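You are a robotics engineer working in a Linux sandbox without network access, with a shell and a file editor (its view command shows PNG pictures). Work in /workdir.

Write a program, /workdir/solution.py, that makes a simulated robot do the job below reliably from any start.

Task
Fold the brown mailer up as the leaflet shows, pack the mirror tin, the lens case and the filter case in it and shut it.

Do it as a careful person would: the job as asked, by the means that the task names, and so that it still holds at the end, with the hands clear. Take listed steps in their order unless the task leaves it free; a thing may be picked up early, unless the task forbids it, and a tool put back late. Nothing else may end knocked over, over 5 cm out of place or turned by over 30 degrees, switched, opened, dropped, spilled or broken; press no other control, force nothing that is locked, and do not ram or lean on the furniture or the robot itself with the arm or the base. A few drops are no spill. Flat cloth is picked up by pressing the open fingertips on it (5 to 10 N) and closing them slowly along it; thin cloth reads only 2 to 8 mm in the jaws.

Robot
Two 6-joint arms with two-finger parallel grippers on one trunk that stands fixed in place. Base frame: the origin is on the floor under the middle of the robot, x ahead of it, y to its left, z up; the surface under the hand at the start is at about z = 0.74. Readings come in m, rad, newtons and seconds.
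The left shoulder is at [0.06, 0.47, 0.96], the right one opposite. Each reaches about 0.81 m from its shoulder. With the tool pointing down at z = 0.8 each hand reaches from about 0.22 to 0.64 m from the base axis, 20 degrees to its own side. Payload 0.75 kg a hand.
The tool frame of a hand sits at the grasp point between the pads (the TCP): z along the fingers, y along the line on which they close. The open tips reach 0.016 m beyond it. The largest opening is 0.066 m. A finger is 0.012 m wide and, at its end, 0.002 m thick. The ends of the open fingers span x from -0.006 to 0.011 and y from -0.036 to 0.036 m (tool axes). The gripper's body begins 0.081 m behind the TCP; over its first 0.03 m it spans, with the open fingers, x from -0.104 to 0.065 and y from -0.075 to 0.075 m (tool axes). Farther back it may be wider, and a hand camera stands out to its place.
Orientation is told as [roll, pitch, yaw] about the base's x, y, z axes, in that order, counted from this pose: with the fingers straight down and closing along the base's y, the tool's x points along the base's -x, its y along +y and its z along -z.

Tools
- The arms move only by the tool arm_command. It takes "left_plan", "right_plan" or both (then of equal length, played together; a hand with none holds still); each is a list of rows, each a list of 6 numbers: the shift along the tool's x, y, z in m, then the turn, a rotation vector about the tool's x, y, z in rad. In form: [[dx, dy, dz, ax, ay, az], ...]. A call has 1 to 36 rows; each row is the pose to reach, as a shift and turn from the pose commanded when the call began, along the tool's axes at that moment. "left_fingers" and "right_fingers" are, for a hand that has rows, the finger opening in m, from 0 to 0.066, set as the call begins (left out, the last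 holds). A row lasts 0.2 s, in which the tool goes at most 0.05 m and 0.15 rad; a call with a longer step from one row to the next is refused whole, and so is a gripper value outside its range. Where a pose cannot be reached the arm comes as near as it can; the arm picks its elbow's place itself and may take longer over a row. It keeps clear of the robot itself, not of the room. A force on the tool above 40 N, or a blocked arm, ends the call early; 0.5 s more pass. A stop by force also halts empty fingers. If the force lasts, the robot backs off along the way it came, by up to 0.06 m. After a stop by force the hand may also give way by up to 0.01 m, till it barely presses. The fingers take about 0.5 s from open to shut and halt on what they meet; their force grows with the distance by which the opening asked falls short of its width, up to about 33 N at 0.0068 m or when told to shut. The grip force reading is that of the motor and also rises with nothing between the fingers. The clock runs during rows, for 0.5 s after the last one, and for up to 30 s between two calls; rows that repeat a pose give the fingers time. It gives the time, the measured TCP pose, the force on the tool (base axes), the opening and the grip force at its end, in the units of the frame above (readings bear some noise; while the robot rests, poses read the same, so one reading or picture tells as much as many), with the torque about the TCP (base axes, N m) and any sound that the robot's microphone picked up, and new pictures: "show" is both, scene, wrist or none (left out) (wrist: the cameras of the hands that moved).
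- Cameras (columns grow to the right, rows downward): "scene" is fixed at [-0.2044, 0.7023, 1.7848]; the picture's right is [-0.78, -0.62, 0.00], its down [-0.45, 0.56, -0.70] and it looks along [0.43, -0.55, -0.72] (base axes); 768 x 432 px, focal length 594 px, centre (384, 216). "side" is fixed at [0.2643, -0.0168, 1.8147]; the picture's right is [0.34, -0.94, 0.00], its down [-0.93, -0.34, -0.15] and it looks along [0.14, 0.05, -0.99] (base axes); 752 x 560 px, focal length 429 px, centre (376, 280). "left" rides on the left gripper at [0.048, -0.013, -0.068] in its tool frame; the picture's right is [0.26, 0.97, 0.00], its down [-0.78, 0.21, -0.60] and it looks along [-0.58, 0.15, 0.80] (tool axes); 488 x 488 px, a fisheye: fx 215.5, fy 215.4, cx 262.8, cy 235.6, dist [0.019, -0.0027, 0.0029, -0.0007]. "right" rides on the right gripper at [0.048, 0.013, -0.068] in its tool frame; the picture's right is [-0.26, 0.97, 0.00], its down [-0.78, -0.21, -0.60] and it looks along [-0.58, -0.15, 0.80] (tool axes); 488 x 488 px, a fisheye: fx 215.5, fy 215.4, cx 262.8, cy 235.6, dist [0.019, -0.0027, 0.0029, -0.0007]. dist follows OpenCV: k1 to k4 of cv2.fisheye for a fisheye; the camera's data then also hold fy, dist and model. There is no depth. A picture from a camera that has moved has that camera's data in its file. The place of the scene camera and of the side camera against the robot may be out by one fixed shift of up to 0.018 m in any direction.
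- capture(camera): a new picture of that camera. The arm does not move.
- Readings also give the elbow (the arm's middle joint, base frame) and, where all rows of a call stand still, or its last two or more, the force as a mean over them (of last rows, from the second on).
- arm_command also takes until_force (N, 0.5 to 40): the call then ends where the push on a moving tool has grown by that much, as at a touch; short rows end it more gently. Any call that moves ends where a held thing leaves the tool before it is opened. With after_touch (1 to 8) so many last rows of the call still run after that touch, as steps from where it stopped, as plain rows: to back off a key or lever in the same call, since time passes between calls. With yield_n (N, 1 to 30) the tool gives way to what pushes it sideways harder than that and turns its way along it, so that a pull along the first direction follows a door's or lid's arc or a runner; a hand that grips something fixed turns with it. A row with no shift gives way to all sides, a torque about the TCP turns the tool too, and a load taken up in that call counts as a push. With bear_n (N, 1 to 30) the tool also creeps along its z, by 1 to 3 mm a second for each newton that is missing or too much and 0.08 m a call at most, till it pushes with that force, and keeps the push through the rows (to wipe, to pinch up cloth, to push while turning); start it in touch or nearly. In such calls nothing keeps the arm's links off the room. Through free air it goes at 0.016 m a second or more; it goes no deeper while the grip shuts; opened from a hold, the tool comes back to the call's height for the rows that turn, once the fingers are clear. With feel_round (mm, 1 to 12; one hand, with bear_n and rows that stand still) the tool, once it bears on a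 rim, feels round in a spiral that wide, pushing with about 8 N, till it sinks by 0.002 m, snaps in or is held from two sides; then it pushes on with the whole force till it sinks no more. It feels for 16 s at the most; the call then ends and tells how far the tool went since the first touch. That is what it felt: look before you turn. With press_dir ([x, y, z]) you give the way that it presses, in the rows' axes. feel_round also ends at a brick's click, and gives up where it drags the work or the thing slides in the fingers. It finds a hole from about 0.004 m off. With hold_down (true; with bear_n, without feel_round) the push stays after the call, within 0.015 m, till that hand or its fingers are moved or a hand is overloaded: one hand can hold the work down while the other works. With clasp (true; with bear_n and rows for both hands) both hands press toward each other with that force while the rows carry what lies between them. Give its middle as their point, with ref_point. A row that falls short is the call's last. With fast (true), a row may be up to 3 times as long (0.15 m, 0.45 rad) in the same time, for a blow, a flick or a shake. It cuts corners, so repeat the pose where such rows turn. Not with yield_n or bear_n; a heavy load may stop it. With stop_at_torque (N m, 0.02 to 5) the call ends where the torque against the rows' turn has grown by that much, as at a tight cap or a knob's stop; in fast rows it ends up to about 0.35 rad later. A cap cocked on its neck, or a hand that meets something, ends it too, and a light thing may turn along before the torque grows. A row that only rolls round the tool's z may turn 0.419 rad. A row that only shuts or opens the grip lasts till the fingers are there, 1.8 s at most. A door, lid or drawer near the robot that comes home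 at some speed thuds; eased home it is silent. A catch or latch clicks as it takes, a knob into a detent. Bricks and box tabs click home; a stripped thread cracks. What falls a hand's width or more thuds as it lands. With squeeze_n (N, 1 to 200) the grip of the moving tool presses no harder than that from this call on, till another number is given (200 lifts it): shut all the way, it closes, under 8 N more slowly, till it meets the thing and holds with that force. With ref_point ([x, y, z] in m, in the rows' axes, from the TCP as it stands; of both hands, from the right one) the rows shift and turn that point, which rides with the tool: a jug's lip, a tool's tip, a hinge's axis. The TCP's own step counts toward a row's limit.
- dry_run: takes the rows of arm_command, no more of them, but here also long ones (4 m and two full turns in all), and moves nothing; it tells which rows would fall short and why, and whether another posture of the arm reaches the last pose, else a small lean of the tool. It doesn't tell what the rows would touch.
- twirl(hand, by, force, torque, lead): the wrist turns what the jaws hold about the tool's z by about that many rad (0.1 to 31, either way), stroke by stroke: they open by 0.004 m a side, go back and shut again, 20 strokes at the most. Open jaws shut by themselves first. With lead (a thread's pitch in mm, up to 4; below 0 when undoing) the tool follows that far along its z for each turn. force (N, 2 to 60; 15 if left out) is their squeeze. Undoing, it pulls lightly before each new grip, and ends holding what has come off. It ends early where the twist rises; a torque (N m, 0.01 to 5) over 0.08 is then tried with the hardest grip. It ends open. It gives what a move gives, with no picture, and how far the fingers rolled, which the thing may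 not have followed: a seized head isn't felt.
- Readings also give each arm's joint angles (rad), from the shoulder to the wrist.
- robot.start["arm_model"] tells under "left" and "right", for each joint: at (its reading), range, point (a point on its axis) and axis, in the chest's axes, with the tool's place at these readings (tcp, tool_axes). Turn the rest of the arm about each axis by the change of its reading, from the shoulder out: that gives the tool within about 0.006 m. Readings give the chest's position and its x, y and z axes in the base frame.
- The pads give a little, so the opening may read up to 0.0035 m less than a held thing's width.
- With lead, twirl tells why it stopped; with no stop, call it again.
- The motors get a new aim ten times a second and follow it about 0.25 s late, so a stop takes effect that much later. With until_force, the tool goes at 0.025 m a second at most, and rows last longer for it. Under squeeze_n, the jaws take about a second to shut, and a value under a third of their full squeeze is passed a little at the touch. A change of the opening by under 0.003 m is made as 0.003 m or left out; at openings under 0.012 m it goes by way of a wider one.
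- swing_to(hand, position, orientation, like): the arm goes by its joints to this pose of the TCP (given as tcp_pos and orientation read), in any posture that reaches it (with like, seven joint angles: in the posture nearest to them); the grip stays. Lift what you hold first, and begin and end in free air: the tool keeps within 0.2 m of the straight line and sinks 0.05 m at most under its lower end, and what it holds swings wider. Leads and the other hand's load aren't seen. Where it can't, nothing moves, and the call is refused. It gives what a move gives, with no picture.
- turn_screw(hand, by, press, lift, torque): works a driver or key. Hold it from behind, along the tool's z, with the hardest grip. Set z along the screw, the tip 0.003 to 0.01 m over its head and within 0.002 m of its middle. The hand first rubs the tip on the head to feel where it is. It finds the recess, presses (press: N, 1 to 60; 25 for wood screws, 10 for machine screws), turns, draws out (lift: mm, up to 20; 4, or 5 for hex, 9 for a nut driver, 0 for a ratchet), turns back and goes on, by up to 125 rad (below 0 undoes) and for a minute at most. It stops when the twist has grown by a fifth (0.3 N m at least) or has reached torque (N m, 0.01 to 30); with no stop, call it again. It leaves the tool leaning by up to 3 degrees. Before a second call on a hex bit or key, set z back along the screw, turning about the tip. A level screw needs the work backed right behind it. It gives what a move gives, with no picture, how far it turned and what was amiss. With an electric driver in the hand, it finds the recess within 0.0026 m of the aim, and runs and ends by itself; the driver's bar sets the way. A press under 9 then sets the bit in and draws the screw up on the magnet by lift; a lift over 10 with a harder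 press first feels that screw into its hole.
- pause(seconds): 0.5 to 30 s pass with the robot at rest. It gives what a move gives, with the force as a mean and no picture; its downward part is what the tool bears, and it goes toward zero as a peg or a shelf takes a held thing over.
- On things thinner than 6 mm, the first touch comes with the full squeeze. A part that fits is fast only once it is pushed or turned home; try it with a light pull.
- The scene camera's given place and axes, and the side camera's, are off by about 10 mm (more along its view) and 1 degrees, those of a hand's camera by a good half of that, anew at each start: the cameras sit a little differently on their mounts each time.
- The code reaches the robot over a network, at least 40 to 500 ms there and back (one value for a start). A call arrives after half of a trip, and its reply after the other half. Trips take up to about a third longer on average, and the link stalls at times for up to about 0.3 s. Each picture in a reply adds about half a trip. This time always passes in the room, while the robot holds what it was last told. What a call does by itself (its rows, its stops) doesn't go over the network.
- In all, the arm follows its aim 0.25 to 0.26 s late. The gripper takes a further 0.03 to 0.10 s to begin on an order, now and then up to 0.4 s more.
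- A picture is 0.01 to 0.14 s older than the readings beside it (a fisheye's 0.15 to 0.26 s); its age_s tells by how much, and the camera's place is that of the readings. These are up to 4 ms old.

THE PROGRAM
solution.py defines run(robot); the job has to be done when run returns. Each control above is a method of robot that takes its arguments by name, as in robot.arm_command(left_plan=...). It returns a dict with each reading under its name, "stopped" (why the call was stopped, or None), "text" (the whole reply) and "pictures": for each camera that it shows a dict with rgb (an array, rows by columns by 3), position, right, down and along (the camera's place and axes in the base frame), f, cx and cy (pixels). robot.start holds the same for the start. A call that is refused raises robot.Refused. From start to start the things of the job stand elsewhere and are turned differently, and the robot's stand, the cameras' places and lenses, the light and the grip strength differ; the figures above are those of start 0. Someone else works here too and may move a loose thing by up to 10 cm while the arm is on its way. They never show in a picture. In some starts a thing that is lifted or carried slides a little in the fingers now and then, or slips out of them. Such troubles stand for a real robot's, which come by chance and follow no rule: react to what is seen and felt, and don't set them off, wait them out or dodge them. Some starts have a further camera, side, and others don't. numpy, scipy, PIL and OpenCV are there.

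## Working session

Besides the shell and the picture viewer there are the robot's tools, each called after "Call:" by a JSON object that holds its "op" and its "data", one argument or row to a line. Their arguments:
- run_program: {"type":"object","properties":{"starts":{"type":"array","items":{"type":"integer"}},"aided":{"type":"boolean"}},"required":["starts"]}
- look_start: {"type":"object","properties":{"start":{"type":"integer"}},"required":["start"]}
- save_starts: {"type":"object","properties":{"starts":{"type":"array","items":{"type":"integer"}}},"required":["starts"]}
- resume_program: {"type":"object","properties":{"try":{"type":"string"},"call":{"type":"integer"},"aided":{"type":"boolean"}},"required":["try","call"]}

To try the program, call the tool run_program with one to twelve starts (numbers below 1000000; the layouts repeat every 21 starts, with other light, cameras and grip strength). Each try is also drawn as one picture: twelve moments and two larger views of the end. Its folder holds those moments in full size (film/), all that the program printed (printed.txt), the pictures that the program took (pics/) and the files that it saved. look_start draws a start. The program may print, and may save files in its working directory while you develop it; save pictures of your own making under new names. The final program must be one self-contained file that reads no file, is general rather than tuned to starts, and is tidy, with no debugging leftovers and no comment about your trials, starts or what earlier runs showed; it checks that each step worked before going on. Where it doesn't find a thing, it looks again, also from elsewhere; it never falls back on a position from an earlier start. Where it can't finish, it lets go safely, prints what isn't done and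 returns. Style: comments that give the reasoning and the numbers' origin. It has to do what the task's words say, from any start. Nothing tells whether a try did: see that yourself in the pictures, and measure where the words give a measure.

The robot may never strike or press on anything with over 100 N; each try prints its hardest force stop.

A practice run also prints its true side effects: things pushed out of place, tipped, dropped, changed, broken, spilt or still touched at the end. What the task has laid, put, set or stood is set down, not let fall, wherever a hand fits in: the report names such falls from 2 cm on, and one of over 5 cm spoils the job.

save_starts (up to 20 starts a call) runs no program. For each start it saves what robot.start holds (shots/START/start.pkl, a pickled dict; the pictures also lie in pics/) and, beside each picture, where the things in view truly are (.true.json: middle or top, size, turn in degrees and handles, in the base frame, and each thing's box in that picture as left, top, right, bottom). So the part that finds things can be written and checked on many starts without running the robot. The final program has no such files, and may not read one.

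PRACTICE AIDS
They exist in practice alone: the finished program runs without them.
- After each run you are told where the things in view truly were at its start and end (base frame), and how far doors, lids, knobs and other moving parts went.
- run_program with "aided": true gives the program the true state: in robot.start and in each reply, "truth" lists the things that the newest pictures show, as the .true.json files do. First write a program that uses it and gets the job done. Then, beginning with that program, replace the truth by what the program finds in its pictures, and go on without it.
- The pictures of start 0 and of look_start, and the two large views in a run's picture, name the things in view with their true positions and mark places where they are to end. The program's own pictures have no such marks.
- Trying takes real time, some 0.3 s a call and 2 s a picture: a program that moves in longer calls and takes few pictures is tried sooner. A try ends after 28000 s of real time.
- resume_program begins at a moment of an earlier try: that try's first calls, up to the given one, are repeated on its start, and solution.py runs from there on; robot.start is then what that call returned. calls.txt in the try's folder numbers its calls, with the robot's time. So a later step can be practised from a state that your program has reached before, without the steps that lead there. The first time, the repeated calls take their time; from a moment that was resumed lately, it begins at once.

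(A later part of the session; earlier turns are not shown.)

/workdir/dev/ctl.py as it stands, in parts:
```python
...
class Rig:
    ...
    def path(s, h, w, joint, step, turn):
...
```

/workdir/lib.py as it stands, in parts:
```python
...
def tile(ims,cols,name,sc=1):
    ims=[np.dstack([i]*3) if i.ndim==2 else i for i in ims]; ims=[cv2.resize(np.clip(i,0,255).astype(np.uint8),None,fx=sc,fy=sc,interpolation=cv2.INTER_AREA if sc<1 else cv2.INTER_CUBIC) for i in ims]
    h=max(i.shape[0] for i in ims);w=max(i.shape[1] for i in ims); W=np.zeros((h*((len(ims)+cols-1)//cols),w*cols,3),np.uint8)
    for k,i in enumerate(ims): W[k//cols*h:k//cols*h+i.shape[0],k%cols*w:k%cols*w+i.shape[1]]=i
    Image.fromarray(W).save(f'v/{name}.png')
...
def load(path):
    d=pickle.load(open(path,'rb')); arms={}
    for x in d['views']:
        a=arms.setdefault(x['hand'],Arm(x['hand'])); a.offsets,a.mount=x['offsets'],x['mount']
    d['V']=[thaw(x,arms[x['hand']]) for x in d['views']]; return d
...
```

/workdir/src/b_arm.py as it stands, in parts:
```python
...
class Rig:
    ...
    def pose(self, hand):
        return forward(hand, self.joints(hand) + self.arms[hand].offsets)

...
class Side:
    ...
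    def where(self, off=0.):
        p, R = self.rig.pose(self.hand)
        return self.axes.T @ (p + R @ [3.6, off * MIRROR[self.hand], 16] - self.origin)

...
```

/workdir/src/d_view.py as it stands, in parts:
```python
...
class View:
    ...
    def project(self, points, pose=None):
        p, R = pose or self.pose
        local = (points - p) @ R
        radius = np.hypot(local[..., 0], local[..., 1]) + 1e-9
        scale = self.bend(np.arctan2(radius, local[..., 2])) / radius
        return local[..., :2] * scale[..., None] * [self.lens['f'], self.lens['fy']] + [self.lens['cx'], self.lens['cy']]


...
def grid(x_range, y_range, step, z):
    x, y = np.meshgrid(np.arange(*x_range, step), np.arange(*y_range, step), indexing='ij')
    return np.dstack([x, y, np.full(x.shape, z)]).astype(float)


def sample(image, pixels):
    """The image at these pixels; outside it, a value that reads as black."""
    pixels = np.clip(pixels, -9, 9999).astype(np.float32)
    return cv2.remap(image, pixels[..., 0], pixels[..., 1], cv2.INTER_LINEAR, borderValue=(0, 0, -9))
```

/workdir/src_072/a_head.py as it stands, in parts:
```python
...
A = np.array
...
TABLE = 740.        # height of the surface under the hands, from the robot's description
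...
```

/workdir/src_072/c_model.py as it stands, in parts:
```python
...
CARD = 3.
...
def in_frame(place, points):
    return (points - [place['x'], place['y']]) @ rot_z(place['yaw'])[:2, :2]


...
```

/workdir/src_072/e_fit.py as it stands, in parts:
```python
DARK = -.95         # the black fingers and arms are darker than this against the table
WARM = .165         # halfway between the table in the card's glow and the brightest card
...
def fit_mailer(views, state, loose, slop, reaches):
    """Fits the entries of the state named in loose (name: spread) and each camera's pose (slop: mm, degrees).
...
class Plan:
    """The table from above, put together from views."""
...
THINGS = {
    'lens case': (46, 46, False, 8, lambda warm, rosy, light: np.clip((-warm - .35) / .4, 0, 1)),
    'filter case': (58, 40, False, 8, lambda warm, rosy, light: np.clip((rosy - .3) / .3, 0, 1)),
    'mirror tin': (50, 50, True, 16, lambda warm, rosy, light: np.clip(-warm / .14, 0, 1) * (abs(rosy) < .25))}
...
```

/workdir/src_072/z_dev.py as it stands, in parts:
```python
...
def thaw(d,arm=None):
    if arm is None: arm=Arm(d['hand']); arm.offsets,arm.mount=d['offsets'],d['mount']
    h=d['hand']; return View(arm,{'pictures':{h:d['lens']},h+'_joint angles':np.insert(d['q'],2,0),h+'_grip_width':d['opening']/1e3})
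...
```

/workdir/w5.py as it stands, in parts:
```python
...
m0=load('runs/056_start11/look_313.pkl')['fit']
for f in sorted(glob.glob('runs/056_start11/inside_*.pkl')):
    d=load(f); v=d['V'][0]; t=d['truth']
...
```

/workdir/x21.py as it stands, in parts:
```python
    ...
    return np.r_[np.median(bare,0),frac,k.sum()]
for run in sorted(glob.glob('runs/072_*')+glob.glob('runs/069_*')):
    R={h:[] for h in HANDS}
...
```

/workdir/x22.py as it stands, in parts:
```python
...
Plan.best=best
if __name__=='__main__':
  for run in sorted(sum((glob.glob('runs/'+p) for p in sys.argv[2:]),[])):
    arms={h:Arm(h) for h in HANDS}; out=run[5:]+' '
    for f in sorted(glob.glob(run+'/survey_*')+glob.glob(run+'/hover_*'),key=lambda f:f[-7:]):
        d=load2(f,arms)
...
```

```bash
cd /workdir; mv src src_try57; cp -r src_072 src; cat src/z_dev.py; cat src/z_exp1.py; ls runs | sed 's/_start.*//' | uniq -c | tail -22; for r in runs/0[5-7]*; do echo -n "${r#runs/}:$(ls $r | grep -c '^hover_')/$(ls $r | grep -c '^survey_') "; done; du -sh runs; df -h . | tail -1
```

```text
# ---- development only
import pickle, time, traceback, os
np.set_printoptions(precision=2, suppress=True, linewidth=200)
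NAMES={'front':'front wall','back':'back wall','lid':'lid','tuck':'tuck flap'}
for _h in HANDS:
    for _a,_b in (('front ear','front ear'),('back ear','back ear'),('wing','lid wing'),('outer','outer wall'),('top','wall top'),('inner','inner wall')): NAMES[f'{_h} {_a}']=f'{_h} {_b}'
SHORT={n:''.join(w[0] for w in n.split()) for n in HINGES}
class Dev:
    T={}; calls=0; n=0; log=[]; fresh=set(); tag=''; views=[]; shares=[]; stage=0; score=0
def note(*a):
    with open('log.txt','a') as f: print(*a,file=f)
def absorb(r):
    t=r.get('truth')
    if t is None: return
    for x in (t['things'] if isinstance(t,dict) else t):
        n=x['name'].replace('brown mailer ',''); Dev.T[n]=x; Dev.fresh.add(n)
def true_mailer():
    if 'brown mailer' not in Dev.T: return None
    m=Dev.T['brown mailer']; s=flat_mailer(m['centre'][0]*1e3,m['centre'][1]*1e3,m['yaw'])
    for n,t in NAMES.items():
        if t in Dev.T: s[n]=float(Dev.T[t]['now'])
    return s
def true_thing(name):
    t=Dev.T.get(name); return A([t['centre'][0]*1e3,t['centre'][1]*1e3,t['yaw']]) if t else np.zeros(3)
def brief(s,stale=False): return '%.0f %.0f %.0f '%(s['x'],s['y'],s['yaw'])+' '.join('%s%.0f%s'%(SHORT[n],s[n],'?' if stale and NAMES[n] not in Dev.fresh else '') for n in HINGES if abs(s[n])>2.5)
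def freeze(v): return dict(hand=v.arm.hand,lens=v.lens,q=v.q,opening=v.opening,offsets=v.arm.offsets,mount=v.arm.mount)
def thaw(d,arm=None):
    if arm is None: arm=Arm(d['hand']); arm.offsets,arm.mount=d['offsets'],d['mount']
    h=d['hand']; return View(arm,{'pictures':{h:d['lens']},h+'_joint angles':np.insert(d['q'],2,0),h+'_grip_width':d['opening']/1e3})
def keep(kind,views,**k):
    pickle.dump(dict(views=[freeze(v) for v in views],T=dict(Dev.T),fresh=set(Dev.fresh),truth=true_mailer(),call=Dev.calls,**k),open('%s_%03d.pkl'%(kind,Dev.calls),'wb'))
_call=Rig.call
def call(self,name,**k):
    try: r=_call(self,name,**k)
    except Trouble as t: note('REFUSED',t); raise
    Dev.calls+=1; absorb(r)
    fr=[f for f in traceback.extract_stack() if f.name not in('call','play','move','go','lower','<module>','wrapper','pictures','pictures_from')][-1]
    Dev.log.append(dict(n=Dev.calls,where='%s:%d'%(fr.name,fr.lineno),t=r['time_s'],stopped=r['stopped'],heard=re.findall(r'heard:.*',r['text']),
        **{h:dict(q=self.joints(h),off=self.arms[h].offsets,goal=self.arms[h].goal,push=self.arms[h].push,F=r[h+'_wrist_force'],M=r[h+'_torque'],w=self.opening(h),moved=h+'_plan' in k) for h in HANDS},truth=true_mailer()))
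    if r['stopped'] or 'out of reach' in r['text']: note('  STOP',Dev.calls,Dev.log[-1]['where'],str(r['stopped'] or re.findall('.*out of reach.*',r['text']))[:130])
    if any('click' not in h for h in Dev.log[-1]['heard']): note('  HEARD',Dev.calls,Dev.log[-1]['where'],Dev.log[-1]['heard'])
    return r
Rig.call=call
def film(rig):
    if False:
        for cam in ('scene','side'):
            try: absorb(rig.robot.capture(camera=cam)); Dev.calls+=1
            except rig.robot.Refused: pass
def checkpoint(job):
    pickle.dump(dict(arms={h:a.__dict__ for h,a in job.rig.arms.items()},job={k:v for k,v in job.__dict__.items() if k not in('rig','sightings')},T=Dev.T,calls=Dev.calls,stage=Dev.stage),open('state_%03d.pkl'%Dev.calls,'wb'))
    pickle.dump(Dev.log,open('trace.pkl','wb'))
_follow=follow_mailer
def follow_mailer(views,*a):
    r=_follow(views,*a); Dev.views+=views; Dev.shares.append(round(float(r[1]),2)); return r
_best=Plan.best
def best(s,sc):
    r=_best(s,sc); Dev.score=r[3]; return r
Plan.best=best
_look=Job.look
def look(self,changes):
    Dev.fresh=set(); Dev.views=[]; Dev.shares=[]; before=dict(self.mailer)
    try: _look(self,changes)
    finally:
        film(self.rig); t,m=true_mailer(),self.mailer; keep('look',Dev.views,before=before,changes=changes,fit=m,step=Dev.tag); checkpoint(self)
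        Dev.shares=[s for s in Dev.shares if s<.93]; err=' '.join('%s%+.0f'%(SHORT[n],m[n]-t[n]) for n in HINGES if abs(m[n]-t[n])>4 and NAMES[n] in Dev.fresh) if t else ''
        note(Dev.calls,'%.0fs'%self.rig.last['time_s'],Dev.tag,brief(t or m),'|',' '.join('%.0f'%wrap(m[k]-t[k]) for k in PLACE) if t else '',err,*Dev.shares)
Job.look=look
_attempt=Job.attempt
def attempt(self,step,hand):
    Dev.tag=getattr(step,'func',step).__name__+' '+hand[0]
    def logged(*a):
        try: return step(*a)
        except Trouble as t: note('  TROUBLE',Dev.calls,t,[f.name for f in traceback.extract_tb(t.__traceback__)][1:4]); raise
    _attempt(self,logged,hand)
Job.attempt=attempt
_find=find_thing
def find_thing(name,views,allowed,packed=False):
    r=_find(name,views,allowed,packed)
    if not packed:
        if len(views)==1: keep('hover',views,name=name)
        note('  %s%d'%(name[:4],len(views)),None if r is None else (r-true_thing(name)*[1,1,0 if not Dev.T else 1]).round().tolist(),'%.2f'%Dev.score)
    elif name=='mirror tin': keep('inside',views)
    return r
_calibrate=calibrate
def calibrate(arms,mounts,sightings,places):
    r=_calibrate(arms,mounts,sightings,places); Dev.cal='%d %.1f %.1f'%(len(sightings),np.median(r[1]),r[1].max()); return r
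_survey=Job.survey
def survey(self,views=()):
    V=_survey(self,views); keep('survey',V); Dev.tag='survey '+Dev.cal; return V
Job.survey=survey
_inside=Job.look_inside
def look_inside(self):
    _inside(self); m=true_mailer(); checkpoint(self)
    note('  inside',{n[:4]:p.round().tolist() for n,p in self.packed.items()},[(n[:4],*(rot_z(-m['yaw'])@(A(Dev.T[n]['centre'])*1e3-[m['x'],m['y'],740])).round().tolist(),round(wrap(Dev.T[n]['yaw']-m['yaw']))) for n in self.packed] if m else '')
Job.look_inside=look_inside
def staged(i,f):
    def g(job):
        Dev.stage=i
        try: f(job)
        except Trouble as t: note('HELD UP',t,Dev.calls); raise
    return g
def run(robot):
    job=Job(robot); absorb(robot.start); number=int(os.getcwd().split('start')[-1])
    if number in RESUME:
        d=pickle.load(open(RESUME[number],'rb'))
        for h in HANDS: job.rig.arms[h].__dict__.update(d['arms'][h])
        job.__dict__.update(d['job']); Dev.T=d['T']; Dev.calls=d['calls']; Dev.stage=d['stage']
        if os.path.exists('/workdir/hook.py'): exec(open('/workdir/hook.py').read(),dict(globals(),job=job,number=number))
    try: print('left',job.work([(n,staged(i,f)) for i,(n,f) in enumerate(STAGES)][Dev.stage:]),job.rig.last['time_s'])
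    finally: pickle.dump(Dev.log,open('trace.pkl','wb'))
      4 051
      4 052
      1 053
      4 054
      1 055
      1 056
      6 057
      8 058
     12 059
     10 060
      1 061
      1 062
      1 063
      1 064
      1 065
      1 066
      1 067
      1 068
     10 069
     10 070
      2 071
     10 072
050_start9:0/0 051_start0:0/1 051_start11:2/1 051_start15:1/1 051_start3:1/1 052_start0:1/1 052_start11:2/1 052_start15:1/1 052_start3:1/1 053_start15:0/0 054_start0:1/1 054_start11:2/1 054_start15:1/1 054_start3:1/1 055_start11:0/0 056_start11:3/0 057_start1:2/2 057_start2:5/2 057_start4:5/2 057_start5:6/2 057_start6:2/2 057_start7:9/2 058_start10:7/2 058_start12:6/2 058_start13:5/2 058_start14:6/2 058_start16:5/2 058_start17:2/2 058_start8:3/2 058_start9:5/2 059_start1:8/2 059_start12:3/2 059_start13:2/1 059_start16:2/2 059_start17:4/1 059_start18:2/2 059_start19:6/2 059_start20:5/2 059_start4:4/2 059_start6:2/2 059_start7:2/2 059_start8:2/2 060_start21:4/2 060_start25:5/2 060_start27:5/2 060_start28:5/2 060_start29:5/2 060_start33:6/2 060_start34:7/2 060_start37:5/2 060_start38:5/2 060_start39:5/2 061_start27:0/0 062_start21:0/0 063_start27:0/0 064_start21:0/0 065_start27:0/0 066_start21:0/0 067_start27:0/0 068_start21:0/0 069_start22:5/2 069_start23:5/2 069_start24:7/2 069_start26:4/2 069_start30:5/2 069_start31:5/2 069_start32:7/2 069_start35:6/2 069_start36:4/2 069_start40:6/2 070_start41:0/0 070_start42:0/0 070_start43:0/0 070_start44:0/0 070_start45:0/0 070_start46:0/0 070_start47:0/0 070_start48:0/0 070_start49:0/0 070_start50:0/0 071_start42:4/2 071_start47:4/2 072_start51:5/2 072_start52:5/2 072_start53:5/2 072_start54:6/2 072_start55:5/2 072_start56:6/2 072_start57:26/2 072_start58:7/2 072_start59:5/2 072_start60:5/2 9.7G	runs
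/dev/vda        252G   12G   70G  14% /
```

```bash
cd /workdir; cat > y1.py <<'E'
# crops of the tin from above in hover views and surveys
from lib import *
ims=[]
for run in sorted(glob.glob('runs/072_*'))+sorted(glob.glob('runs/069_*')):
    n=0
    for f in sorted(glob.glob(run+'/hover_*')):
        d=pickle.load(open(f,'rb'))
        if d['name']!='mirror tin': continue
        d=load(f); v=d['V'][0]; t=A(d['T']['mirror tin']['centre'][:2])*1e3
        if np.linalg.norm(v.pose[0][:2]-t)>250: continue
        P=grid((t[0]-60,t[0]+60),(t[1]-60,t[1]+60),.6,TABLE+16); px=v.project(P)
        a=sample(v.rgb,px); m=sample(v.maps,px)
        w=np.clip(128+m[...,0]*500,0,255)
        im=np.vstack([a,np.dstack([w]*3)]).astype(np.uint8).copy(); cv2.putText(im,run[-2:],(2,14),0,.5,(255,0,0),1)
        ims.append(im); n+=1
        if n>=(3 if run.endswith('57') else 1): break
tile(ims,8,'a')
E
python3 y1.py
```

```text
(no output)
```

View /workdir/v/a.png

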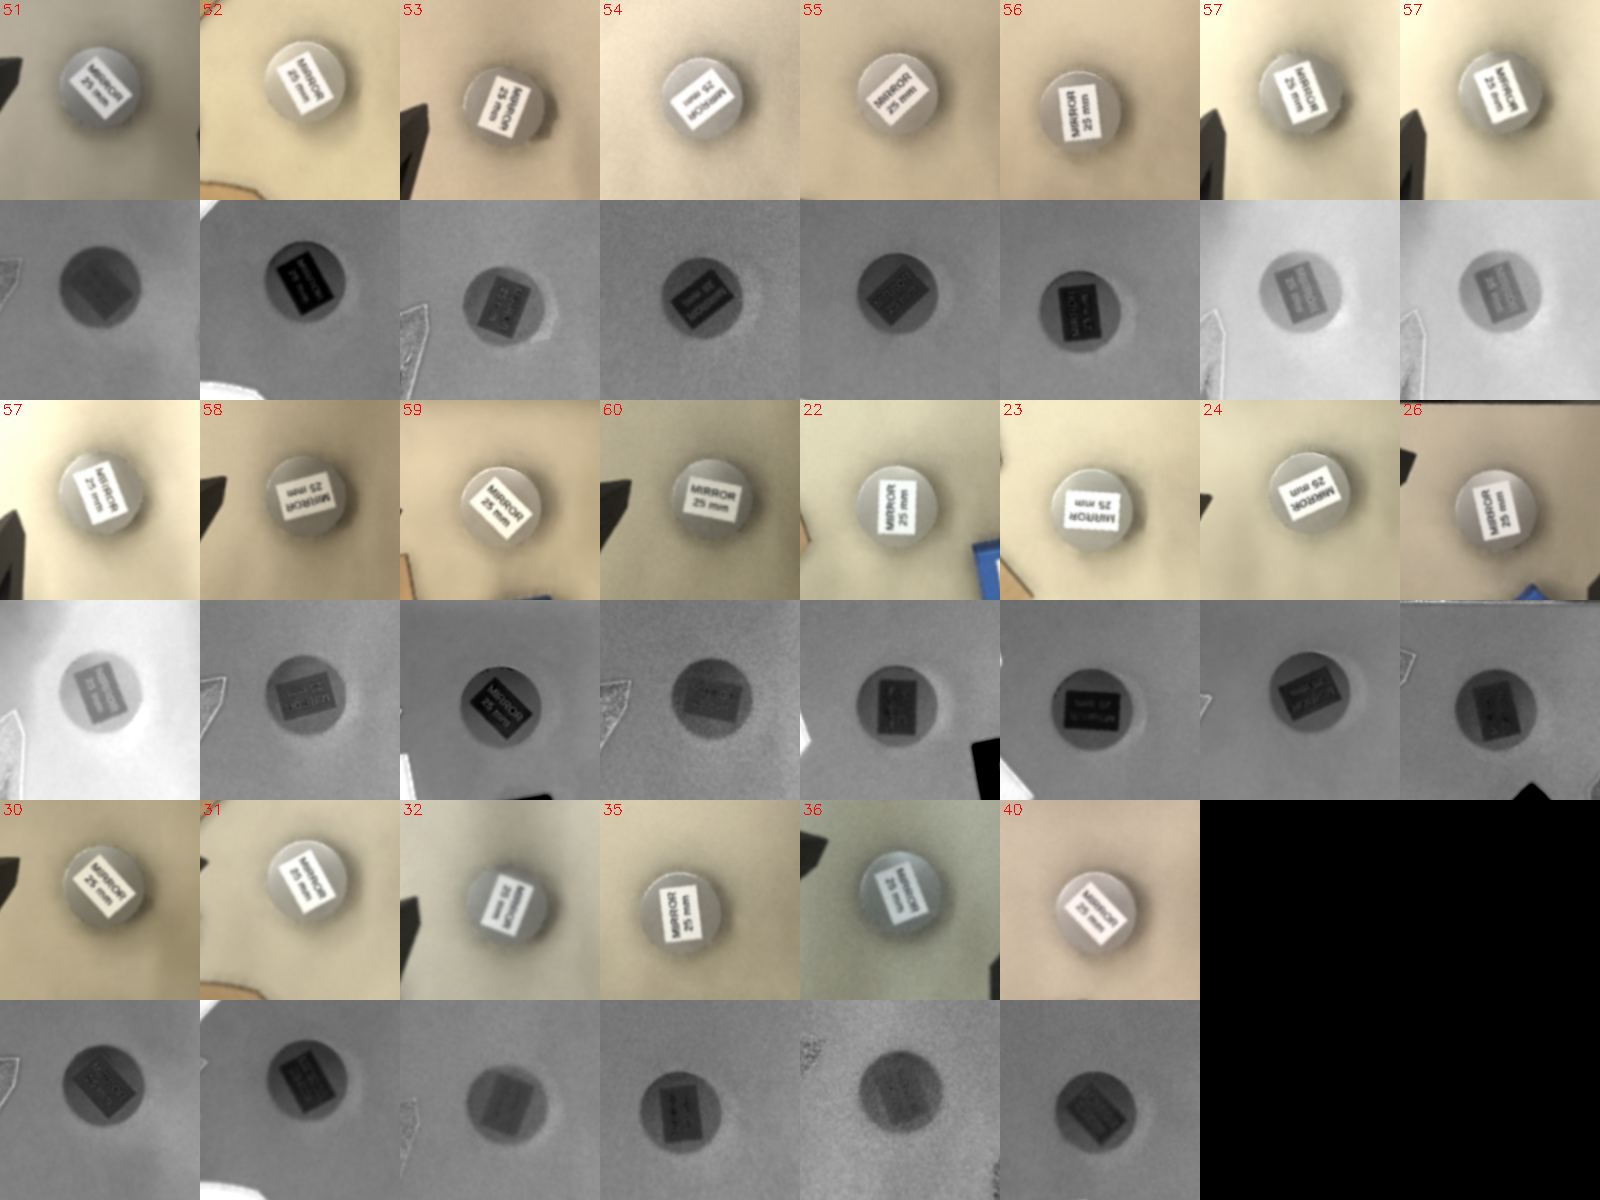

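```bash
cd /workdir; cat > y2.py <<'E'
# cache merged plans (warm, cases, seen) for tin tests
from lib import *
import sys
out=[]
for run in sorted(sum((glob.glob('runs/'+p) for p in sys.argv[2:]),[])):
    for f in sorted(glob.glob(run+'/survey_*')+glob.glob(run+'/hover_*')+glob.glob(run+'/inside_*'),key=lambda f:f[-7:]):
        try: d=load(f)
        except Exception as e: print(f,e); continue
        kind=os.path.basename(f).split('_')[0]
        if 'mirror tin' not in d['T']: continue
        t=A(d['T']['mirror tin']['centre'])*1e3; V=d['V']; packed=kind=='inside'; mailer=None
        if packed:
            sf=f.replace('inside','state')
            if not os.path.exists(sf): continue
            m=pickle.load(open(sf,'rb'))['job']['mailer']
            mailer,(V[0].pose,),_=fit_mailer(V,m,dict(x=4,y=4,yaw=1,lid=3),(1.5,.4),(10,6,3,3))
        out.append(dict(run=run[5:],f=os.path.basename(f),kind=kind,name=d.get('name'),t=t,fresh='mirror tin' in d['fresh'],mailer=mailer,views=d['views'],poses=[v.pose for v in V],T={n:d['T'].get(n) for n in THINGS}))
pickle.dump(out,open(sys.argv[1],'wb')); print(len(out))
E
(python3 y2.py tmp/tin_a.pkl '072_*' '071_*' '069_*' & python3 y2.py tmp/tin_b.pkl '060_*' '059_*' '058_*' ; wait); ls -la tmp/tin_*
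```

```text
312
291
-rw-r--r-- 1 agent agent 726977521 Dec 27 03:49 tmp/tin_a.pkl
-rw-r--r-- 1 agent agent 873566624 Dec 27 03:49 tmp/tin_b.pkl
```

```bash
cd /workdir; cat > y3.py <<'E'
from lib import *
import sys
old_find=find_thing
last={}
_b=Plan.best
def best(s,sc): r=_b(s,sc); last['r']=r; last['s']=sc; return r
Plan.best=best
exec(open('y_new.py').read())
def views_of(e):
    arms={}
    V=[]
    for x,p in zip(e['views'],e['poses']):
        v=thaw(x); v.pose=p; V.append(v)
    return V
if __name__=='__main__':
  D=pickle.load(open(sys.argv[1],'rb')); res=[]
  for e in D:
    V=views_of(e); packed=e['kind']=='inside'; t=e['t']
    if packed: allowed=lambda p: np.all(abs(in_frame(e['mailer'],p))<[68,34],-1)
    elif e['kind']=='hover': allowed=lambda p: np.linalg.norm(p-V[0].pose[0][:2],axis=-1)<190
    else: allowed=in_reach
    P=grid(Plan.X,Plan.Y,2,0)[...,:2]; dist=np.linalg.norm(P-t[:2],axis=-1); ok=allowed(P)
    present=bool((ok&(dist<3)).any()); row=dict(run=e['run'],f=e['f'],kind=e['kind'],present=present,name=e['name'],t=t)
    for key,fn in (('old',old_find),('new',new_find)):
        t0=time.time(); fn('mirror tin',V,allowed,packed); s=last['s'][0]; row[key+'_time']=time.time()-t0
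        a=np.where(dist<20,s,-9); b=np.where((dist>40)&ok,s,-9)
        ia,ib=(np.unravel_index(x.argmax(),x.shape) for x in (a,b))
        row[key]=(a[ia],P[ia],b[ib],P[ib])
    res.append(row)
  pickle.dump(res,open(sys.argv[1].replace('tin_','res_'),'wb'))
E
cat > y_new.py <<'E'
def new_find(name, views, allowed, packed=False):
    plan = Plan(views, 2, 16 + CARD * packed, DARK - 1.5 * packed)
    plan.layers[..., 0] -= WARM * packed
    warm, seen = plan.mean(lambda warm, rosy, light: warm), np.float32(plan.weights.sum(0) > 0)
    cases = plan.mean(lambda *c: THINGS['lens case'][4](*c) + THINGS['filter case'][4](*c))
    u, v = np.moveaxis(grid((-36, 37), (-36, 37), plan.step, 0)[..., :2], -1, 0)
    edge, sector = np.hypot(u, v) - 25, np.floor(np.arctan2(v, u) * 6 / np.pi + .5) % 12
    def mean(image, kernel): return cv2.filter2D(image, -1, np.float32(kernel / kernel.sum()))
    steps = []
    for k in range(12):
        inner, outer = (np.clip(.5 + way * edge / 2, 0, 1) * (abs(edge) < 8) * (sector == k) for way in (-1, 1))
        steps.append(np.tanh((mean(warm, outer) - mean(warm, inner)) / .07) * (mean(seen, inner + outer) > .9))
    score = np.mean(steps, 0) - 4 * mean(cases, 1. * (edge < -3))
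    return plan.best({0: score * allowed(plan.points[..., :2])})
E
cat > y4.py <<'E'
import pickle,sys,numpy as np
R=sum((pickle.load(open(f'tmp/res_{k}.pkl','rb')) for k in 'ab'),[])
for kind in ('survey','hover','inside'):
    rows=[r for r in R if r['kind']==kind]
    for key in ('old','new'):
        tr=[r[key][0] for r in rows if r['present'] and (kind!='hover' or r['name']=='mirror tin')]; fa=[r[key][2] for r in rows]
        print(kind,key,len(tr),'true',np.percentile(tr,[0,2,10,50,100]).round(2),'false',np.percentile(fa,[50,90,98,100]).round(2),'time %.2f'%np.mean([r[key+'_time'] for r in rows]))
    pr=[r for r in rows if r['present'] and (kind!='hover' or r['name']=='mirror tin')]
    print('  shift',np.percentile([np.linalg.norm(r['old'][1]-r['new'][1]) for r in pr if r['old'][0]>.3],[50,90,98,100]).round(1))
    print('  worst true',[(r['run'],r['f'],round(float(r['new'][0]),2),round(float(r['old'][0]),2)) for r in sorted(pr,key=lambda r:r['new'][0])[:6]])
    print('  worst false',[(r['run'],r['f'],round(float(r['new'][2]),2),r['new'][3].tolist()) for r in sorted(rows,key=lambda r:-r['new'][2])[:6]])
E
(OMP_NUM_THREADS=1 python3 y3.py tmp/tin_a.pkl & OMP_NUM_THREADS=1 python3 y3.py tmp/tin_b.pkl; wait); python3 y4.py
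```

```text
bash: 13335 Killed                     OMP_NUM_THREADS=1 python3 y3.py tmp/tin_b.pkl
Traceback (most recent call last):
  File "/workdir/y4.py", line 2, in <module>
    R=sum((pickle.load(open(f'tmp/res_{k}.pkl','rb')) for k in 'ab'),[])
  File "/workdir/y4.py", line 2, in <genexpr>
    R=sum((pickle.load(open(f'tmp/res_{k}.pkl','rb')) for k in 'ab'),[])
                       ~~~~^^^^^^^^^^^^^^^^^^^^^^^^^
FileNotFoundError: [Errno 2] No such file or directory: 'tmp/res_b.pkl'
```

```bash
cd /workdir; python3 y3.py tmp/tin_b.pkl; python3 y4.py
```

```text
survey old 102 true [0.3  0.54 0.61 0.71 0.82] false [0.35 0.44 0.47 0.47] time 0.59
survey new 102 true [0.69 0.71 0.75 0.85 0.94] false [0.63 0.71 0.74 0.76] time 1.30
  shift [0.  2.  2.  4.5]
  worst true [('060_start27', 'survey_073.pkl', 0.69, 0.6), ('060_start37', 'survey_018.pkl', 0.71, 0.6), ('058_start13', 'survey_096.pkl', 0.71, 0.61), ('060_start37', 'survey_103.pkl', 0.72, 0.6), ('059_start16', 'survey_018.pkl', 0.73, 0.61), ('058_start16', 'survey_018.pkl', 0.74, 0.61)]
  worst false [('072_start53', 'survey_060.pkl', 0.76, [622.0, 48.0]), ('072_start53', 'survey_018.pkl', 0.75, [622.0, 48.0]), ('072_start56', 'survey_018.pkl', 0.74, [628.0, -32.0]), ('058_start14', 'survey_018.pkl', 0.74, [628.0, -32.0]), ('059_start6', 'survey_018.pkl', 0.74, [660.0, -20.0]), ('060_start25', 'survey_018.pkl', 0.73, [622.0, 20.0])]
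hover old 87 true [0.   0.   0.07 0.7  0.79] false [0.08 0.25 0.39 0.41] time 0.07
hover new 87 true [0.63 0.64 0.77 0.85 0.91] false [0.34 0.53 0.59 0.63] time 0.46
  shift [0.  2.  2.4 4. ]
  worst true [('072_start59', 'hover_352.pkl', 0.63, 0.59), ('069_start24', 'hover_413.pkl', 0.64, 0.45), ('060_start38', 'hover_392.pkl', 0.64, 0.61), ('072_start58', 'hover_347.pkl', 0.67, 0.54), ('060_start34', 'hover_387.pkl', 0.76, 0.6), ('059_start17', 'hover_046.pkl', 0.76, 0.61)]
  worst false [('060_start37', 'hover_035.pkl', 0.63, [344.0, -90.0]), ('059_start16', 'hover_035.pkl', 0.63, [344.0, -92.0]), ('072_start58', 'hover_031.pkl', 0.62, [342.0, -92.0]), ('058_start16', 'hover_035.pkl', 0.62, [344.0, -92.0]), ('072_start57', 'hover_473.pkl', 0.6, [728.0, 170.0]), ('072_start57', 'hover_356.pkl', 0.6, [724.0, -488.0])]
inside old 209 true [0.81 0.86 0.91 0.94 0.97] false [0.   0.01 0.03 0.04] time 0.07
inside new 209 true [0.85 0.9  0.97 1.   1.  ] false [0.4  0.53 0.56 0.64] time 0.47
  shift [2.  4.  6.3 8. ]
  worst true [('060_start33', 'inside_460.pkl', 0.85, 0.84), ('060_start33', 'inside_477.pkl', 0.85, 0.81), ('058_start13', 'inside_414.pkl', 0.89, 0.88), ('058_start13', 'inside_405.pkl', 0.9, 0.89), ('060_start33', 'inside_451.pkl', 0.9, 0.85), ('058_start13', 'inside_431.pkl', 0.9, 0.88)]
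  worst false [('058_start10', 'inside_471.pkl', 0.64, [378.0, 46.0]), ('069_start31', 'inside_440.pkl', 0.61, [384.0, 46.0]), ('058_start9', 'inside_420.pkl', 0.57, [374.0, 40.0]), ('058_start14', 'inside_556.pkl', 0.57, [374.0, -30.0]), ('058_start14', 'inside_565.pkl', 0.56, [374.0, -28.0]), ('058_start10', 'inside_428.pkl', 0.56, [378.0, 52.0])]
```

```bash
cd /workdir; cat > y5.py <<'E'
# cache the merged plans, so that scores can be tried quickly
from y3 import *
for k in 'ab':
  D=pickle.load(open(f'tmp/tin_{k}.pkl','rb')); os.makedirs('tmp/plans',exist_ok=True)
  for e in D:
    V=views_of(e); packed=e['kind']=='inside'; t=e['t']
    if packed: continue
    if e['kind']=='hover': allowed=lambda p: np.linalg.norm(p-V[0].pose[0][:2],axis=-1)<190
    else: allowed=in_reach
    plan=Plan(V,2,16); P=plan.points[...,:2]
    M=dict(warm=plan.mean(lambda w,r,l:w),rosy=plan.mean(lambda w,r,l:r),light=plan.mean(lambda w,r,l:l),seen=plan.weights.sum(0)>0,
      cases=plan.mean(lambda *c: THINGS['lens case'][4](*c) + THINGS['filter case'][4](*c)),ok=allowed(P))
    M={a:(b.astype(np.float16) if b.dtype!=bool else b) for a,b in M.items()}
    pickle.dump(dict(M=M,run=e['run'],f=e['f'],kind=e['kind'],name=e['name'],t=t),open(f"tmp/plans/{e['run']}_{e['f']}",'wb'))
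  del D
E
python3 y5.py; ls tmp/plans | wc -l; cat > y6.py <<'E'
from lib import *
ims=[]
for f,c in [('072_start53_survey_060.pkl',(622,48)),('072_start56_survey_018.pkl',(628,-32)),('059_start6_survey_018.pkl',(660,-20)),('060_start37_hover_035.pkl',(344,-90)),('072_start57_hover_473.pkl',(728,170)),('072_start57_hover_356.pkl',(724,-488)),
  ('060_start27_survey_073.pkl',None),('060_start37_survey_018.pkl',None),('072_start57_survey_018.pkl',None),('072_start57_survey_061.pkl',None),('072_start59_hover_352.pkl',None),('069_start24_hover_413.pkl',None)]:
    e=pickle.load(open('tmp/plans/'+f,'rb')); c=e['t'][:2] if c is None else c; M={k:np.pad(v.astype(np.float32),50) for k,v in e['M'].items()}
    i,j=int((c[0]-60)/2)+50,int((c[1]+620)/2)+50; s=np.s_[i-35:i+36,j-35:j+36]
    ims.append(np.vstack([128+M['warm'][s]*400,160+M['light'][s]*200]))
tile(ims,6,'a',3)
E
python3 y6.py
```

```text
372
```

View /workdir/v/a.png

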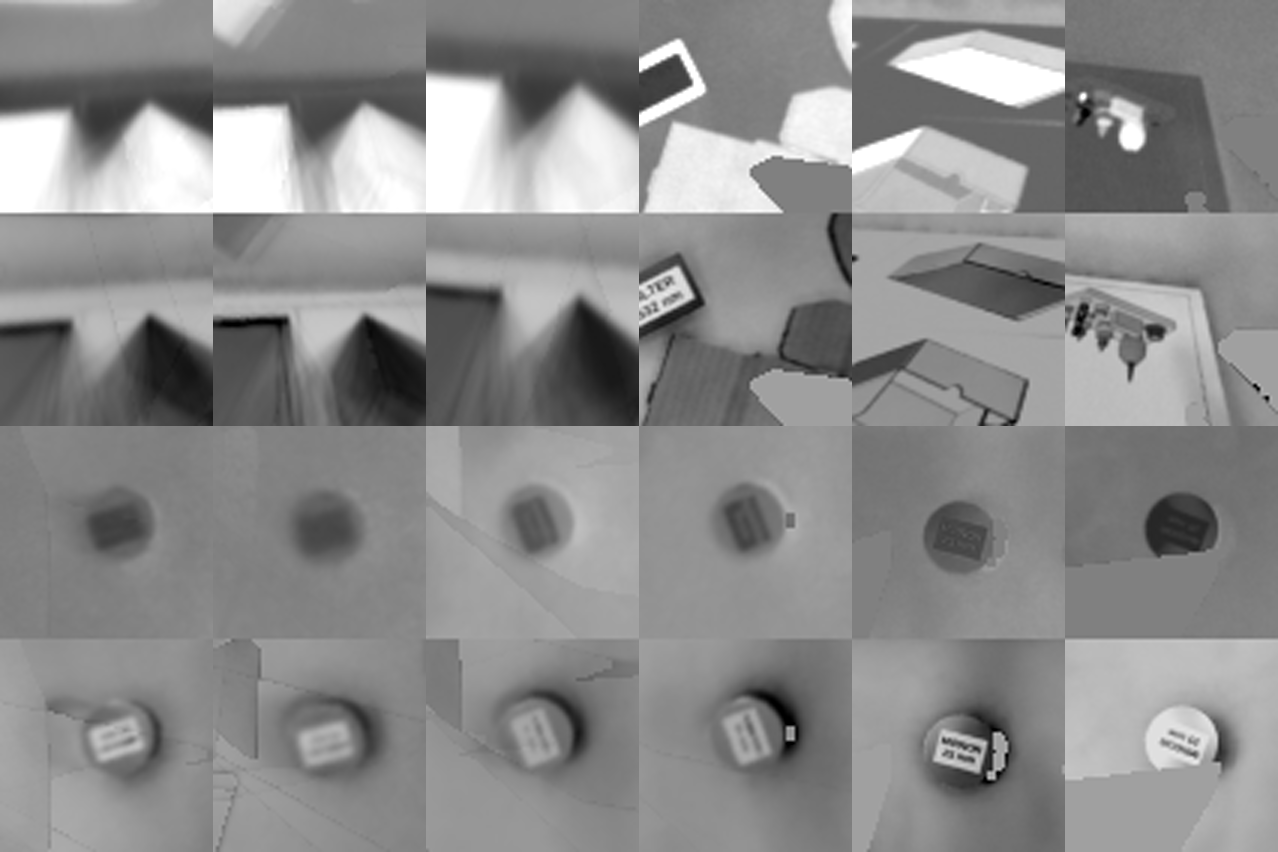

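```bash
cd /workdir; cat > y7.py <<'E'
from lib import *
import sys
u, v = np.moveaxis(grid((-36, 37), (-36, 37), 2, 0)[..., :2], -1, 0)
edge, sector = np.hypot(u, v) - 25, np.floor(np.arctan2(v, u) * 6 / np.pi + .5) % 12
def mean(image, kernel): return cv2.filter2D(image, -1, np.float32(kernel / kernel.sum()))
def variants(M):
    warm,light,seen,cases=(M[k] for k in ('warm','light','seen','cases')); out={}
    def m(image,kernel): return mean(image,kernel)/np.maximum(mean(seen,kernel),.01)
    S=[];OK=[]
    for k in range(12):
        inner, outer = (np.clip(.5 + way * edge / 2, 0, 1) * (abs(edge) < 8) * (sector == k) for way in (-1, 1))
        a,b=mean(seen,inner),mean(seen,outer); OK.append(np.minimum(a,b)>.3)
        S.append(mean(warm,outer)/np.maximum(b,.01)-mean(warm,inner)/np.maximum(a,.01))
    S,OK=A(S),A(OK); pen=4*mean(cases,1.*(edge<-3))
    R=(np.tanh(S/.06)-2*np.clip((S-.2)/.1,0,1))*OK
    out['band']=R.mean(0)-pen
    R2=np.clip(R,-.3,1); out['bandclip']=R2.mean(0)-pen
    core,rim=1.*(edge<-13),1.*((edge>-6)&(edge<-1))
    lab=np.tanh((m(light,core)-m(light,rim))/.05); cool=np.tanh((m(warm,rim)-m(warm,core))/.03)
    out['band+lab']=R2.mean(0)-pen-.3*np.clip(-lab,0,1)
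    R3=(np.tanh((S-.015)/.05)-2*np.clip((S-.2)/.1,0,1)).clip(-.3,1)*OK; out['dead']=R3.mean(0)-pen
    disc=1.*(edge<-3); sd=np.sqrt(np.maximum(m(warm*warm,disc)-m(warm,disc)**2,0))
    out['dead+sd']=out['dead']-5*np.clip(sd-.08,0,1)
    R4=(np.tanh((S-.015)/.05)-2*np.clip((S-.17)/.06,0,1)).clip(-.3,1)*OK; out['tight+sd']=R4.mean(0)-pen-5*np.clip(sd-.07,0,1)
    return out
if __name__=='__main__':
  P=grid(Plan.X,Plan.Y,2,0)[...,:2]; rows=[]
  for f in sorted(glob.glob('tmp/plans/*')):
    e=pickle.load(open(f,'rb')); ok=e['M']['ok']; ii,jj=np.nonzero(ok); s=np.s_[max(ii.min()-20,0):ii.max()+20,max(jj.min()-20,0):jj.max()+20]
    M={k:v[s].astype(np.float32) for k,v in e['M'].items()}; Q=P[s]; ok=ok[s]; dist=np.linalg.norm(Q-e['t'][:2],axis=-1)
    row=dict(f=os.path.basename(f)[:-4],kind=e['kind'],present=bool((ok&(dist<3)).any()) and e['name'] in (None,'mirror tin'))
    for key,sc in variants(M).items():
        a=np.where(dist<20,sc,-9); b=np.where((dist>40)&ok,sc,-9); ia,ib=(np.unravel_index(x.argmax(),x.shape) for x in (a,b)); row[key]=(a[ia],Q[ia],b[ib],Q[ib])
    rows.append(row)
  for kind in ('survey','hover'):
    rs=[r for r in rows if r['kind']==kind]; pr=[r for r in rs if r['present']]
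    for key in list(rows[0])[3:]:
        print(kind,key,'true',np.percentile([r[key][0] for r in pr],[0,2,10,50,100]).round(2),'false',np.percentile([r[key][2] for r in rs],[50,90,98,100]).round(2))
        print('    T',[(r['f'],round(float(r[key][0]),2)) for r in sorted(pr,key=lambda r:r[key][0])[:3]])
        print('    F',[(r['f'],round(float(r[key][2]),2),r[key][3].tolist()) for r in sorted(rs,key=lambda r:-r[key][2])[:3]])
E
time python3 y7.py
```

```text
survey band true [0.75 0.77 0.81 0.9  0.97] false [0.67 0.74 0.78 0.78]
    T [('060_start27_survey_073', 0.75), ('060_start37_survey_018', 0.77), ('058_start13_survey_096', 0.77)]
    F [('072_start53_survey_060', 0.78, [620.0, 50.0]), ('072_start53_survey_018', 0.78, [622.0, 50.0]), ('059_start6_survey_018', 0.78, [660.0, -20.0])]
survey bandclip true [0.75 0.77 0.81 0.9  0.97] false [0.67 0.74 0.78 0.78]
    T [('060_start27_survey_073', 0.75), ('060_start37_survey_018', 0.77), ('058_start13_survey_096', 0.77)]
    F [('072_start53_survey_060', 0.78, [620.0, 50.0]), ('072_start53_survey_018', 0.78, [622.0, 50.0]), ('059_start6_survey_018', 0.78, [660.0, -20.0])]
survey band+lab true [0.75 0.77 0.81 0.9  0.97] false [0.67 0.74 0.78 0.78]
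    T [('060_start27_survey_073', 0.75), ('060_start37_survey_018', 0.77), ('058_start13_survey_096', 0.77)]
    F [('072_start53_survey_060', 0.78, [620.0, 50.0]), ('072_start53_survey_018', 0.78, [622.0, 50.0]), ('059_start6_survey_018', 0.78, [660.0, -20.0])]
survey dead true [0.7  0.73 0.78 0.89 0.97] false [0.57 0.67 0.72 0.73]
    T [('060_start27_survey_073', 0.7), ('058_start13_survey_096', 0.73), ('060_start37_survey_018', 0.73)]
    F [('072_start53_survey_060', 0.73, [620.0, 50.0]), ('072_start53_survey_018', 0.73, [622.0, 50.0]), ('059_start6_survey_018', 0.72, [662.0, -22.0])]
survey dead+sd true [0.7  0.73 0.78 0.89 0.97] false [0.57 0.67 0.71 0.73]
    T [('060_start27_survey_073', 0.7), ('058_start13_survey_096', 0.73), ('060_start37_survey_018', 0.73)]
    F [('072_start53_survey_060', 0.73, [620.0, 50.0]), ('072_start53_survey_018', 0.73, [622.0, 50.0]), ('058_start14_survey_018', 0.72, [630.0, -32.0])]
survey tight+sd true [0.7  0.73 0.78 0.89 0.97] false [0.55 0.64 0.68 0.69]
    T [('060_start27_survey_073', 0.7), ('058_start13_survey_096', 0.73), ('060_start37_survey_018', 0.73)]
    F [('060_start25_survey_018', 0.69, [620.0, 24.0]), ('072_start53_survey_060', 0.68, [620.0, 52.0]), ('059_start4_survey_018', 0.68, [622.0, 22.0])]
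hover band true [0.73 0.82 0.88 0.9  0.94] false [0.34 0.54 0.62 0.64]
    T [('069_start24_hover_413', 0.73), ('059_start17_hover_046', 0.82), ('072_start55_hover_333', 0.82)]
    F [('072_start58_hover_031', 0.64, [344.0, -92.0]), ('060_start37_hover_035', 0.64, [344.0, -90.0]), ('072_start57_hover_501', 0.63, [698.0, -124.0])]
hover bandclip true [0.73 0.82 0.88 0.9  0.94] false [0.34 0.54 0.62 0.64]
    T [('069_start24_hover_413', 0.73), ('059_start17_hover_046', 0.82), ('072_start55_hover_333', 0.82)]
    F [('072_start58_hover_031', 0.64, [344.0, -92.0]), ('060_start37_hover_035', 0.64, [344.0, -90.0]), ('072_start57_hover_501', 0.63, [698.0, -124.0])]
hover band+lab true [0.68 0.82 0.88 0.9  0.94] false [0.34 0.54 0.62 0.64]
    T [('069_start24_hover_413', 0.68), ('059_start17_hover_046', 0.82), ('072_start55_hover_333', 0.82)]
    F [('072_start58_hover_031', 0.64, [344.0, -92.0]), ('060_start37_hover_035', 0.64, [344.0, -90.0]), ('072_start57_hover_501', 0.63, [698.0, -124.0])]
hover dead true [0.74 0.79 0.87 0.9  0.95] false [0.24 0.43 0.53 0.54]
    T [('069_start24_hover_413', 0.74), ('072_start55_hover_333', 0.79), ('059_start17_hover_046', 0.79)]
    F [('072_start58_hover_031', 0.54, [344.0, -92.0]), ('060_start37_hover_035', 0.54, [344.0, -90.0]), ('072_start57_hover_371', 0.54, [728.0, 168.0])]
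hover dead+sd true [0.74 0.79 0.87 0.9  0.95] false [0.24 0.43 0.51 0.54]
    T [('069_start24_hover_413', 0.74), ('072_start55_hover_333', 0.79), ('059_start17_hover_046', 0.79)]
    F [('072_start58_hover_031', 0.54, [344.0, -92.0]), ('060_start37_hover_035', 0.54, [344.0, -90.0]), ('072_start51_hover_020', 0.53, [670.0, 288.0])]
hover tight+sd true [0.74 0.79 0.87 0.9  0.95] false [0.24 0.43 0.5  0.53]
    T [('069_start24_hover_413', 0.74), ('072_start55_hover_333', 0.79), ('059_start17_hover_046', 0.79)]
    F [('072_start51_hover_020', 0.53, [670.0, 288.0]), ('069_start30_hover_022', 0.53, [668.0, 290.0]), ('058_start9_hover_022', 0.52, [670.0, 288.0])]
real	2m28.253s
user	2m23.106s
sys	0m3.340s
```

```bash
cd /workdir; cat > y8.py <<'E'
# crops round all candidates
from y7 import *
P=grid(Plan.X,Plan.Y,2,0)[...,:2]; C=[]
for f in sorted(glob.glob('tmp/plans/*')):
    e=pickle.load(open(f,'rb')); ok=e['M']['ok']; M={k:v.astype(np.float32) for k,v in e['M'].items()}; dist=np.linalg.norm(P-e['t'][:2],axis=-1)
    ii,jj=np.nonzero(ok); s=np.s_[max(ii.min()-20,0):ii.max()+20,max(jj.min()-20,0):jj.max()+20]
    sc=np.full(ok.shape,-9.); sc[s]=variants({k:v[s] for k,v in M.items()})['dead']; sc[~ok]=-9
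    pad=np.dstack([np.pad(M[k],36) for k in ('warm','rosy','light','seen','cases')]).astype(np.float16)
    def add(sc,true):
        i,j=np.unravel_index(sc.argmax(),sc.shape); C.append(dict(f=os.path.basename(f)[:-4],kind=e['kind'],true=true,p=P[i,j],s=sc[i,j],crop=pad[i:i+73,j:j+73].copy())); return P[i,j],sc[i,j]
    if (ok&(dist<3)).any() and e['name'] in (None,'mirror tin'): add(np.where(dist<20,sc,-9),True)
    sc[dist<40]=-9
    while sc.max()>.3:
        p,_=add(sc,False); sc[np.linalg.norm(P-p,axis=-1)<14]=-9
pickle.dump(C,open('tmp/cands.pkl','wb')); print(len(C),sum(c['true'] for c in C))
E
time python3 y8.py; cat > y9.py <<'E'
from lib import *
C=pickle.load(open('tmp/cands.pkl','rb'))
u, v = np.moveaxis(grid((-72, 73), (-72, 73), 2, 0)[..., :2], -1, 0); r=np.hypot(u,v); sector=np.floor(np.arctan2(v, u) * 6 / np.pi + .5) % 12
F=[]
for c in C:
    w,ro,l,seen,cases=np.moveaxis(c['crop'].astype(np.float32),-1,0); seen=seen>.5
    def g(x,a,b): m=(r>=a)&(r<b)&seen; return x[m] if m.any() else A([0.])
    F.append(dict(s=c['s'],ring_sd=g(w,26,37).std(),ring_sd2=g(w,26,45).std(),ring_w=g(w,26,37).mean(),step=g(w,26,37).mean()-g(w,0,23).mean(),card=(g(w,0,37)>.35).mean(),card2=(g(w,0,37)>.27).mean(),disc_sd=g(w,0,23).std(),rim_sd=g(w,18,23).std(),
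      lab=g(l,0,12).mean()-g(l,19,24).mean(),labw=g(w,19,24).mean()-g(w,0,12).mean(),lsd=g(l,0,12).std(),disc_l=g(l,0,23).mean()-g(l,35,45).mean(),rim_l=g(l,19,24).mean()-g(l,35,45).mean(),rosy=g(ro,26,37).mean()-g(ro,0,23).mean()))
T=A([c['true'] for c in C]); S=A([c['s'] for c in C])
for k in F[0]:
    x=A([f[k] for f in F]); print('%-9s'%k,'true',np.percentile(x[T],[0,2,10,50,90,98,100]).round(2),'false>.5',np.percentile(x[~T&(S>.5)],[0,2,10,50,90,98,100]).round(2))
E
python3 y9.py
```

```text
2923 189
s         true [0.7  0.74 0.8  0.9  0.95 0.97 0.97] false>.5 [0.5  0.5  0.51 0.56 0.66 0.72 0.73]
ring_sd   true [0.01 0.01 0.01 0.02 0.02 0.03 0.04] false>.5 [0.06 0.07 0.08 0.14 0.18 0.21 0.25]
ring_sd2  true [0.01 0.01 0.01 0.02 0.02 0.03 0.04] false>.5 [0.06 0.07 0.08 0.15 0.18 0.21 0.23]
ring_w    true [-0.03 -0.02 -0.01  0.    0.03  0.19  0.22] false>.5 [-0.08 -0.06 -0.02  0.05  0.15  0.21  0.22]
step      true [0.1  0.11 0.11 0.13 0.15 0.16 0.17] false>.5 [0.02 0.03 0.09 0.13 0.15 0.19 0.2 ]
card      true [0. 0. 0. 0. 0. 0. 0.] false>.5 [0.   0.   0.   0.   0.07 0.2  0.29]
card2     true [0.   0.   0.   0.   0.   0.   0.01] false>.5 [0.   0.   0.   0.05 0.21 0.28 0.3 ]
disc_sd   true [0.01 0.02 0.02 0.03 0.05 0.06 0.06] false>.5 [0.   0.01 0.02 0.06 0.12 0.17 0.22]
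rim_sd    true [0.01 0.02 0.02 0.02 0.03 0.04 0.05] false>.5 [0.01 0.02 0.03 0.08 0.15 0.2  0.25]
lab       true [-0.09  0.04  0.08  0.22  0.32  0.35  0.39] false>.5 [-0.17 -0.12  0.07  0.15  0.23  0.28  0.3 ]
labw      true [0.   0.02 0.03 0.06 0.09 0.11 0.13] false>.5 [-0.08 -0.08  0.02  0.07  0.14  0.18  0.2 ]
lsd       true [0.04 0.05 0.07 0.13 0.2  0.21 0.21] false>.5 [0.   0.01 0.01 0.04 0.13 0.21 0.24]
disc_l    true [-0.11 -0.09 -0.06  0.05  0.19  0.24  0.26] false>.5 [-0.16 -0.14  0.08  0.27  0.34  0.35  0.37]
rim_l     true [-0.29 -0.26 -0.21 -0.07  0.12  0.18  0.22] false>.5 [-0.1  -0.09  0.01  0.17  0.25  0.27  0.28]
rosy      true [0.01 0.03 0.03 0.04 0.04 0.05 0.06] false>.5 [-0.    0.    0.03  0.05  0.07  0.08  0.09]
real	3m3.632s
user	2m57.955s
sys	0m3.825s
```

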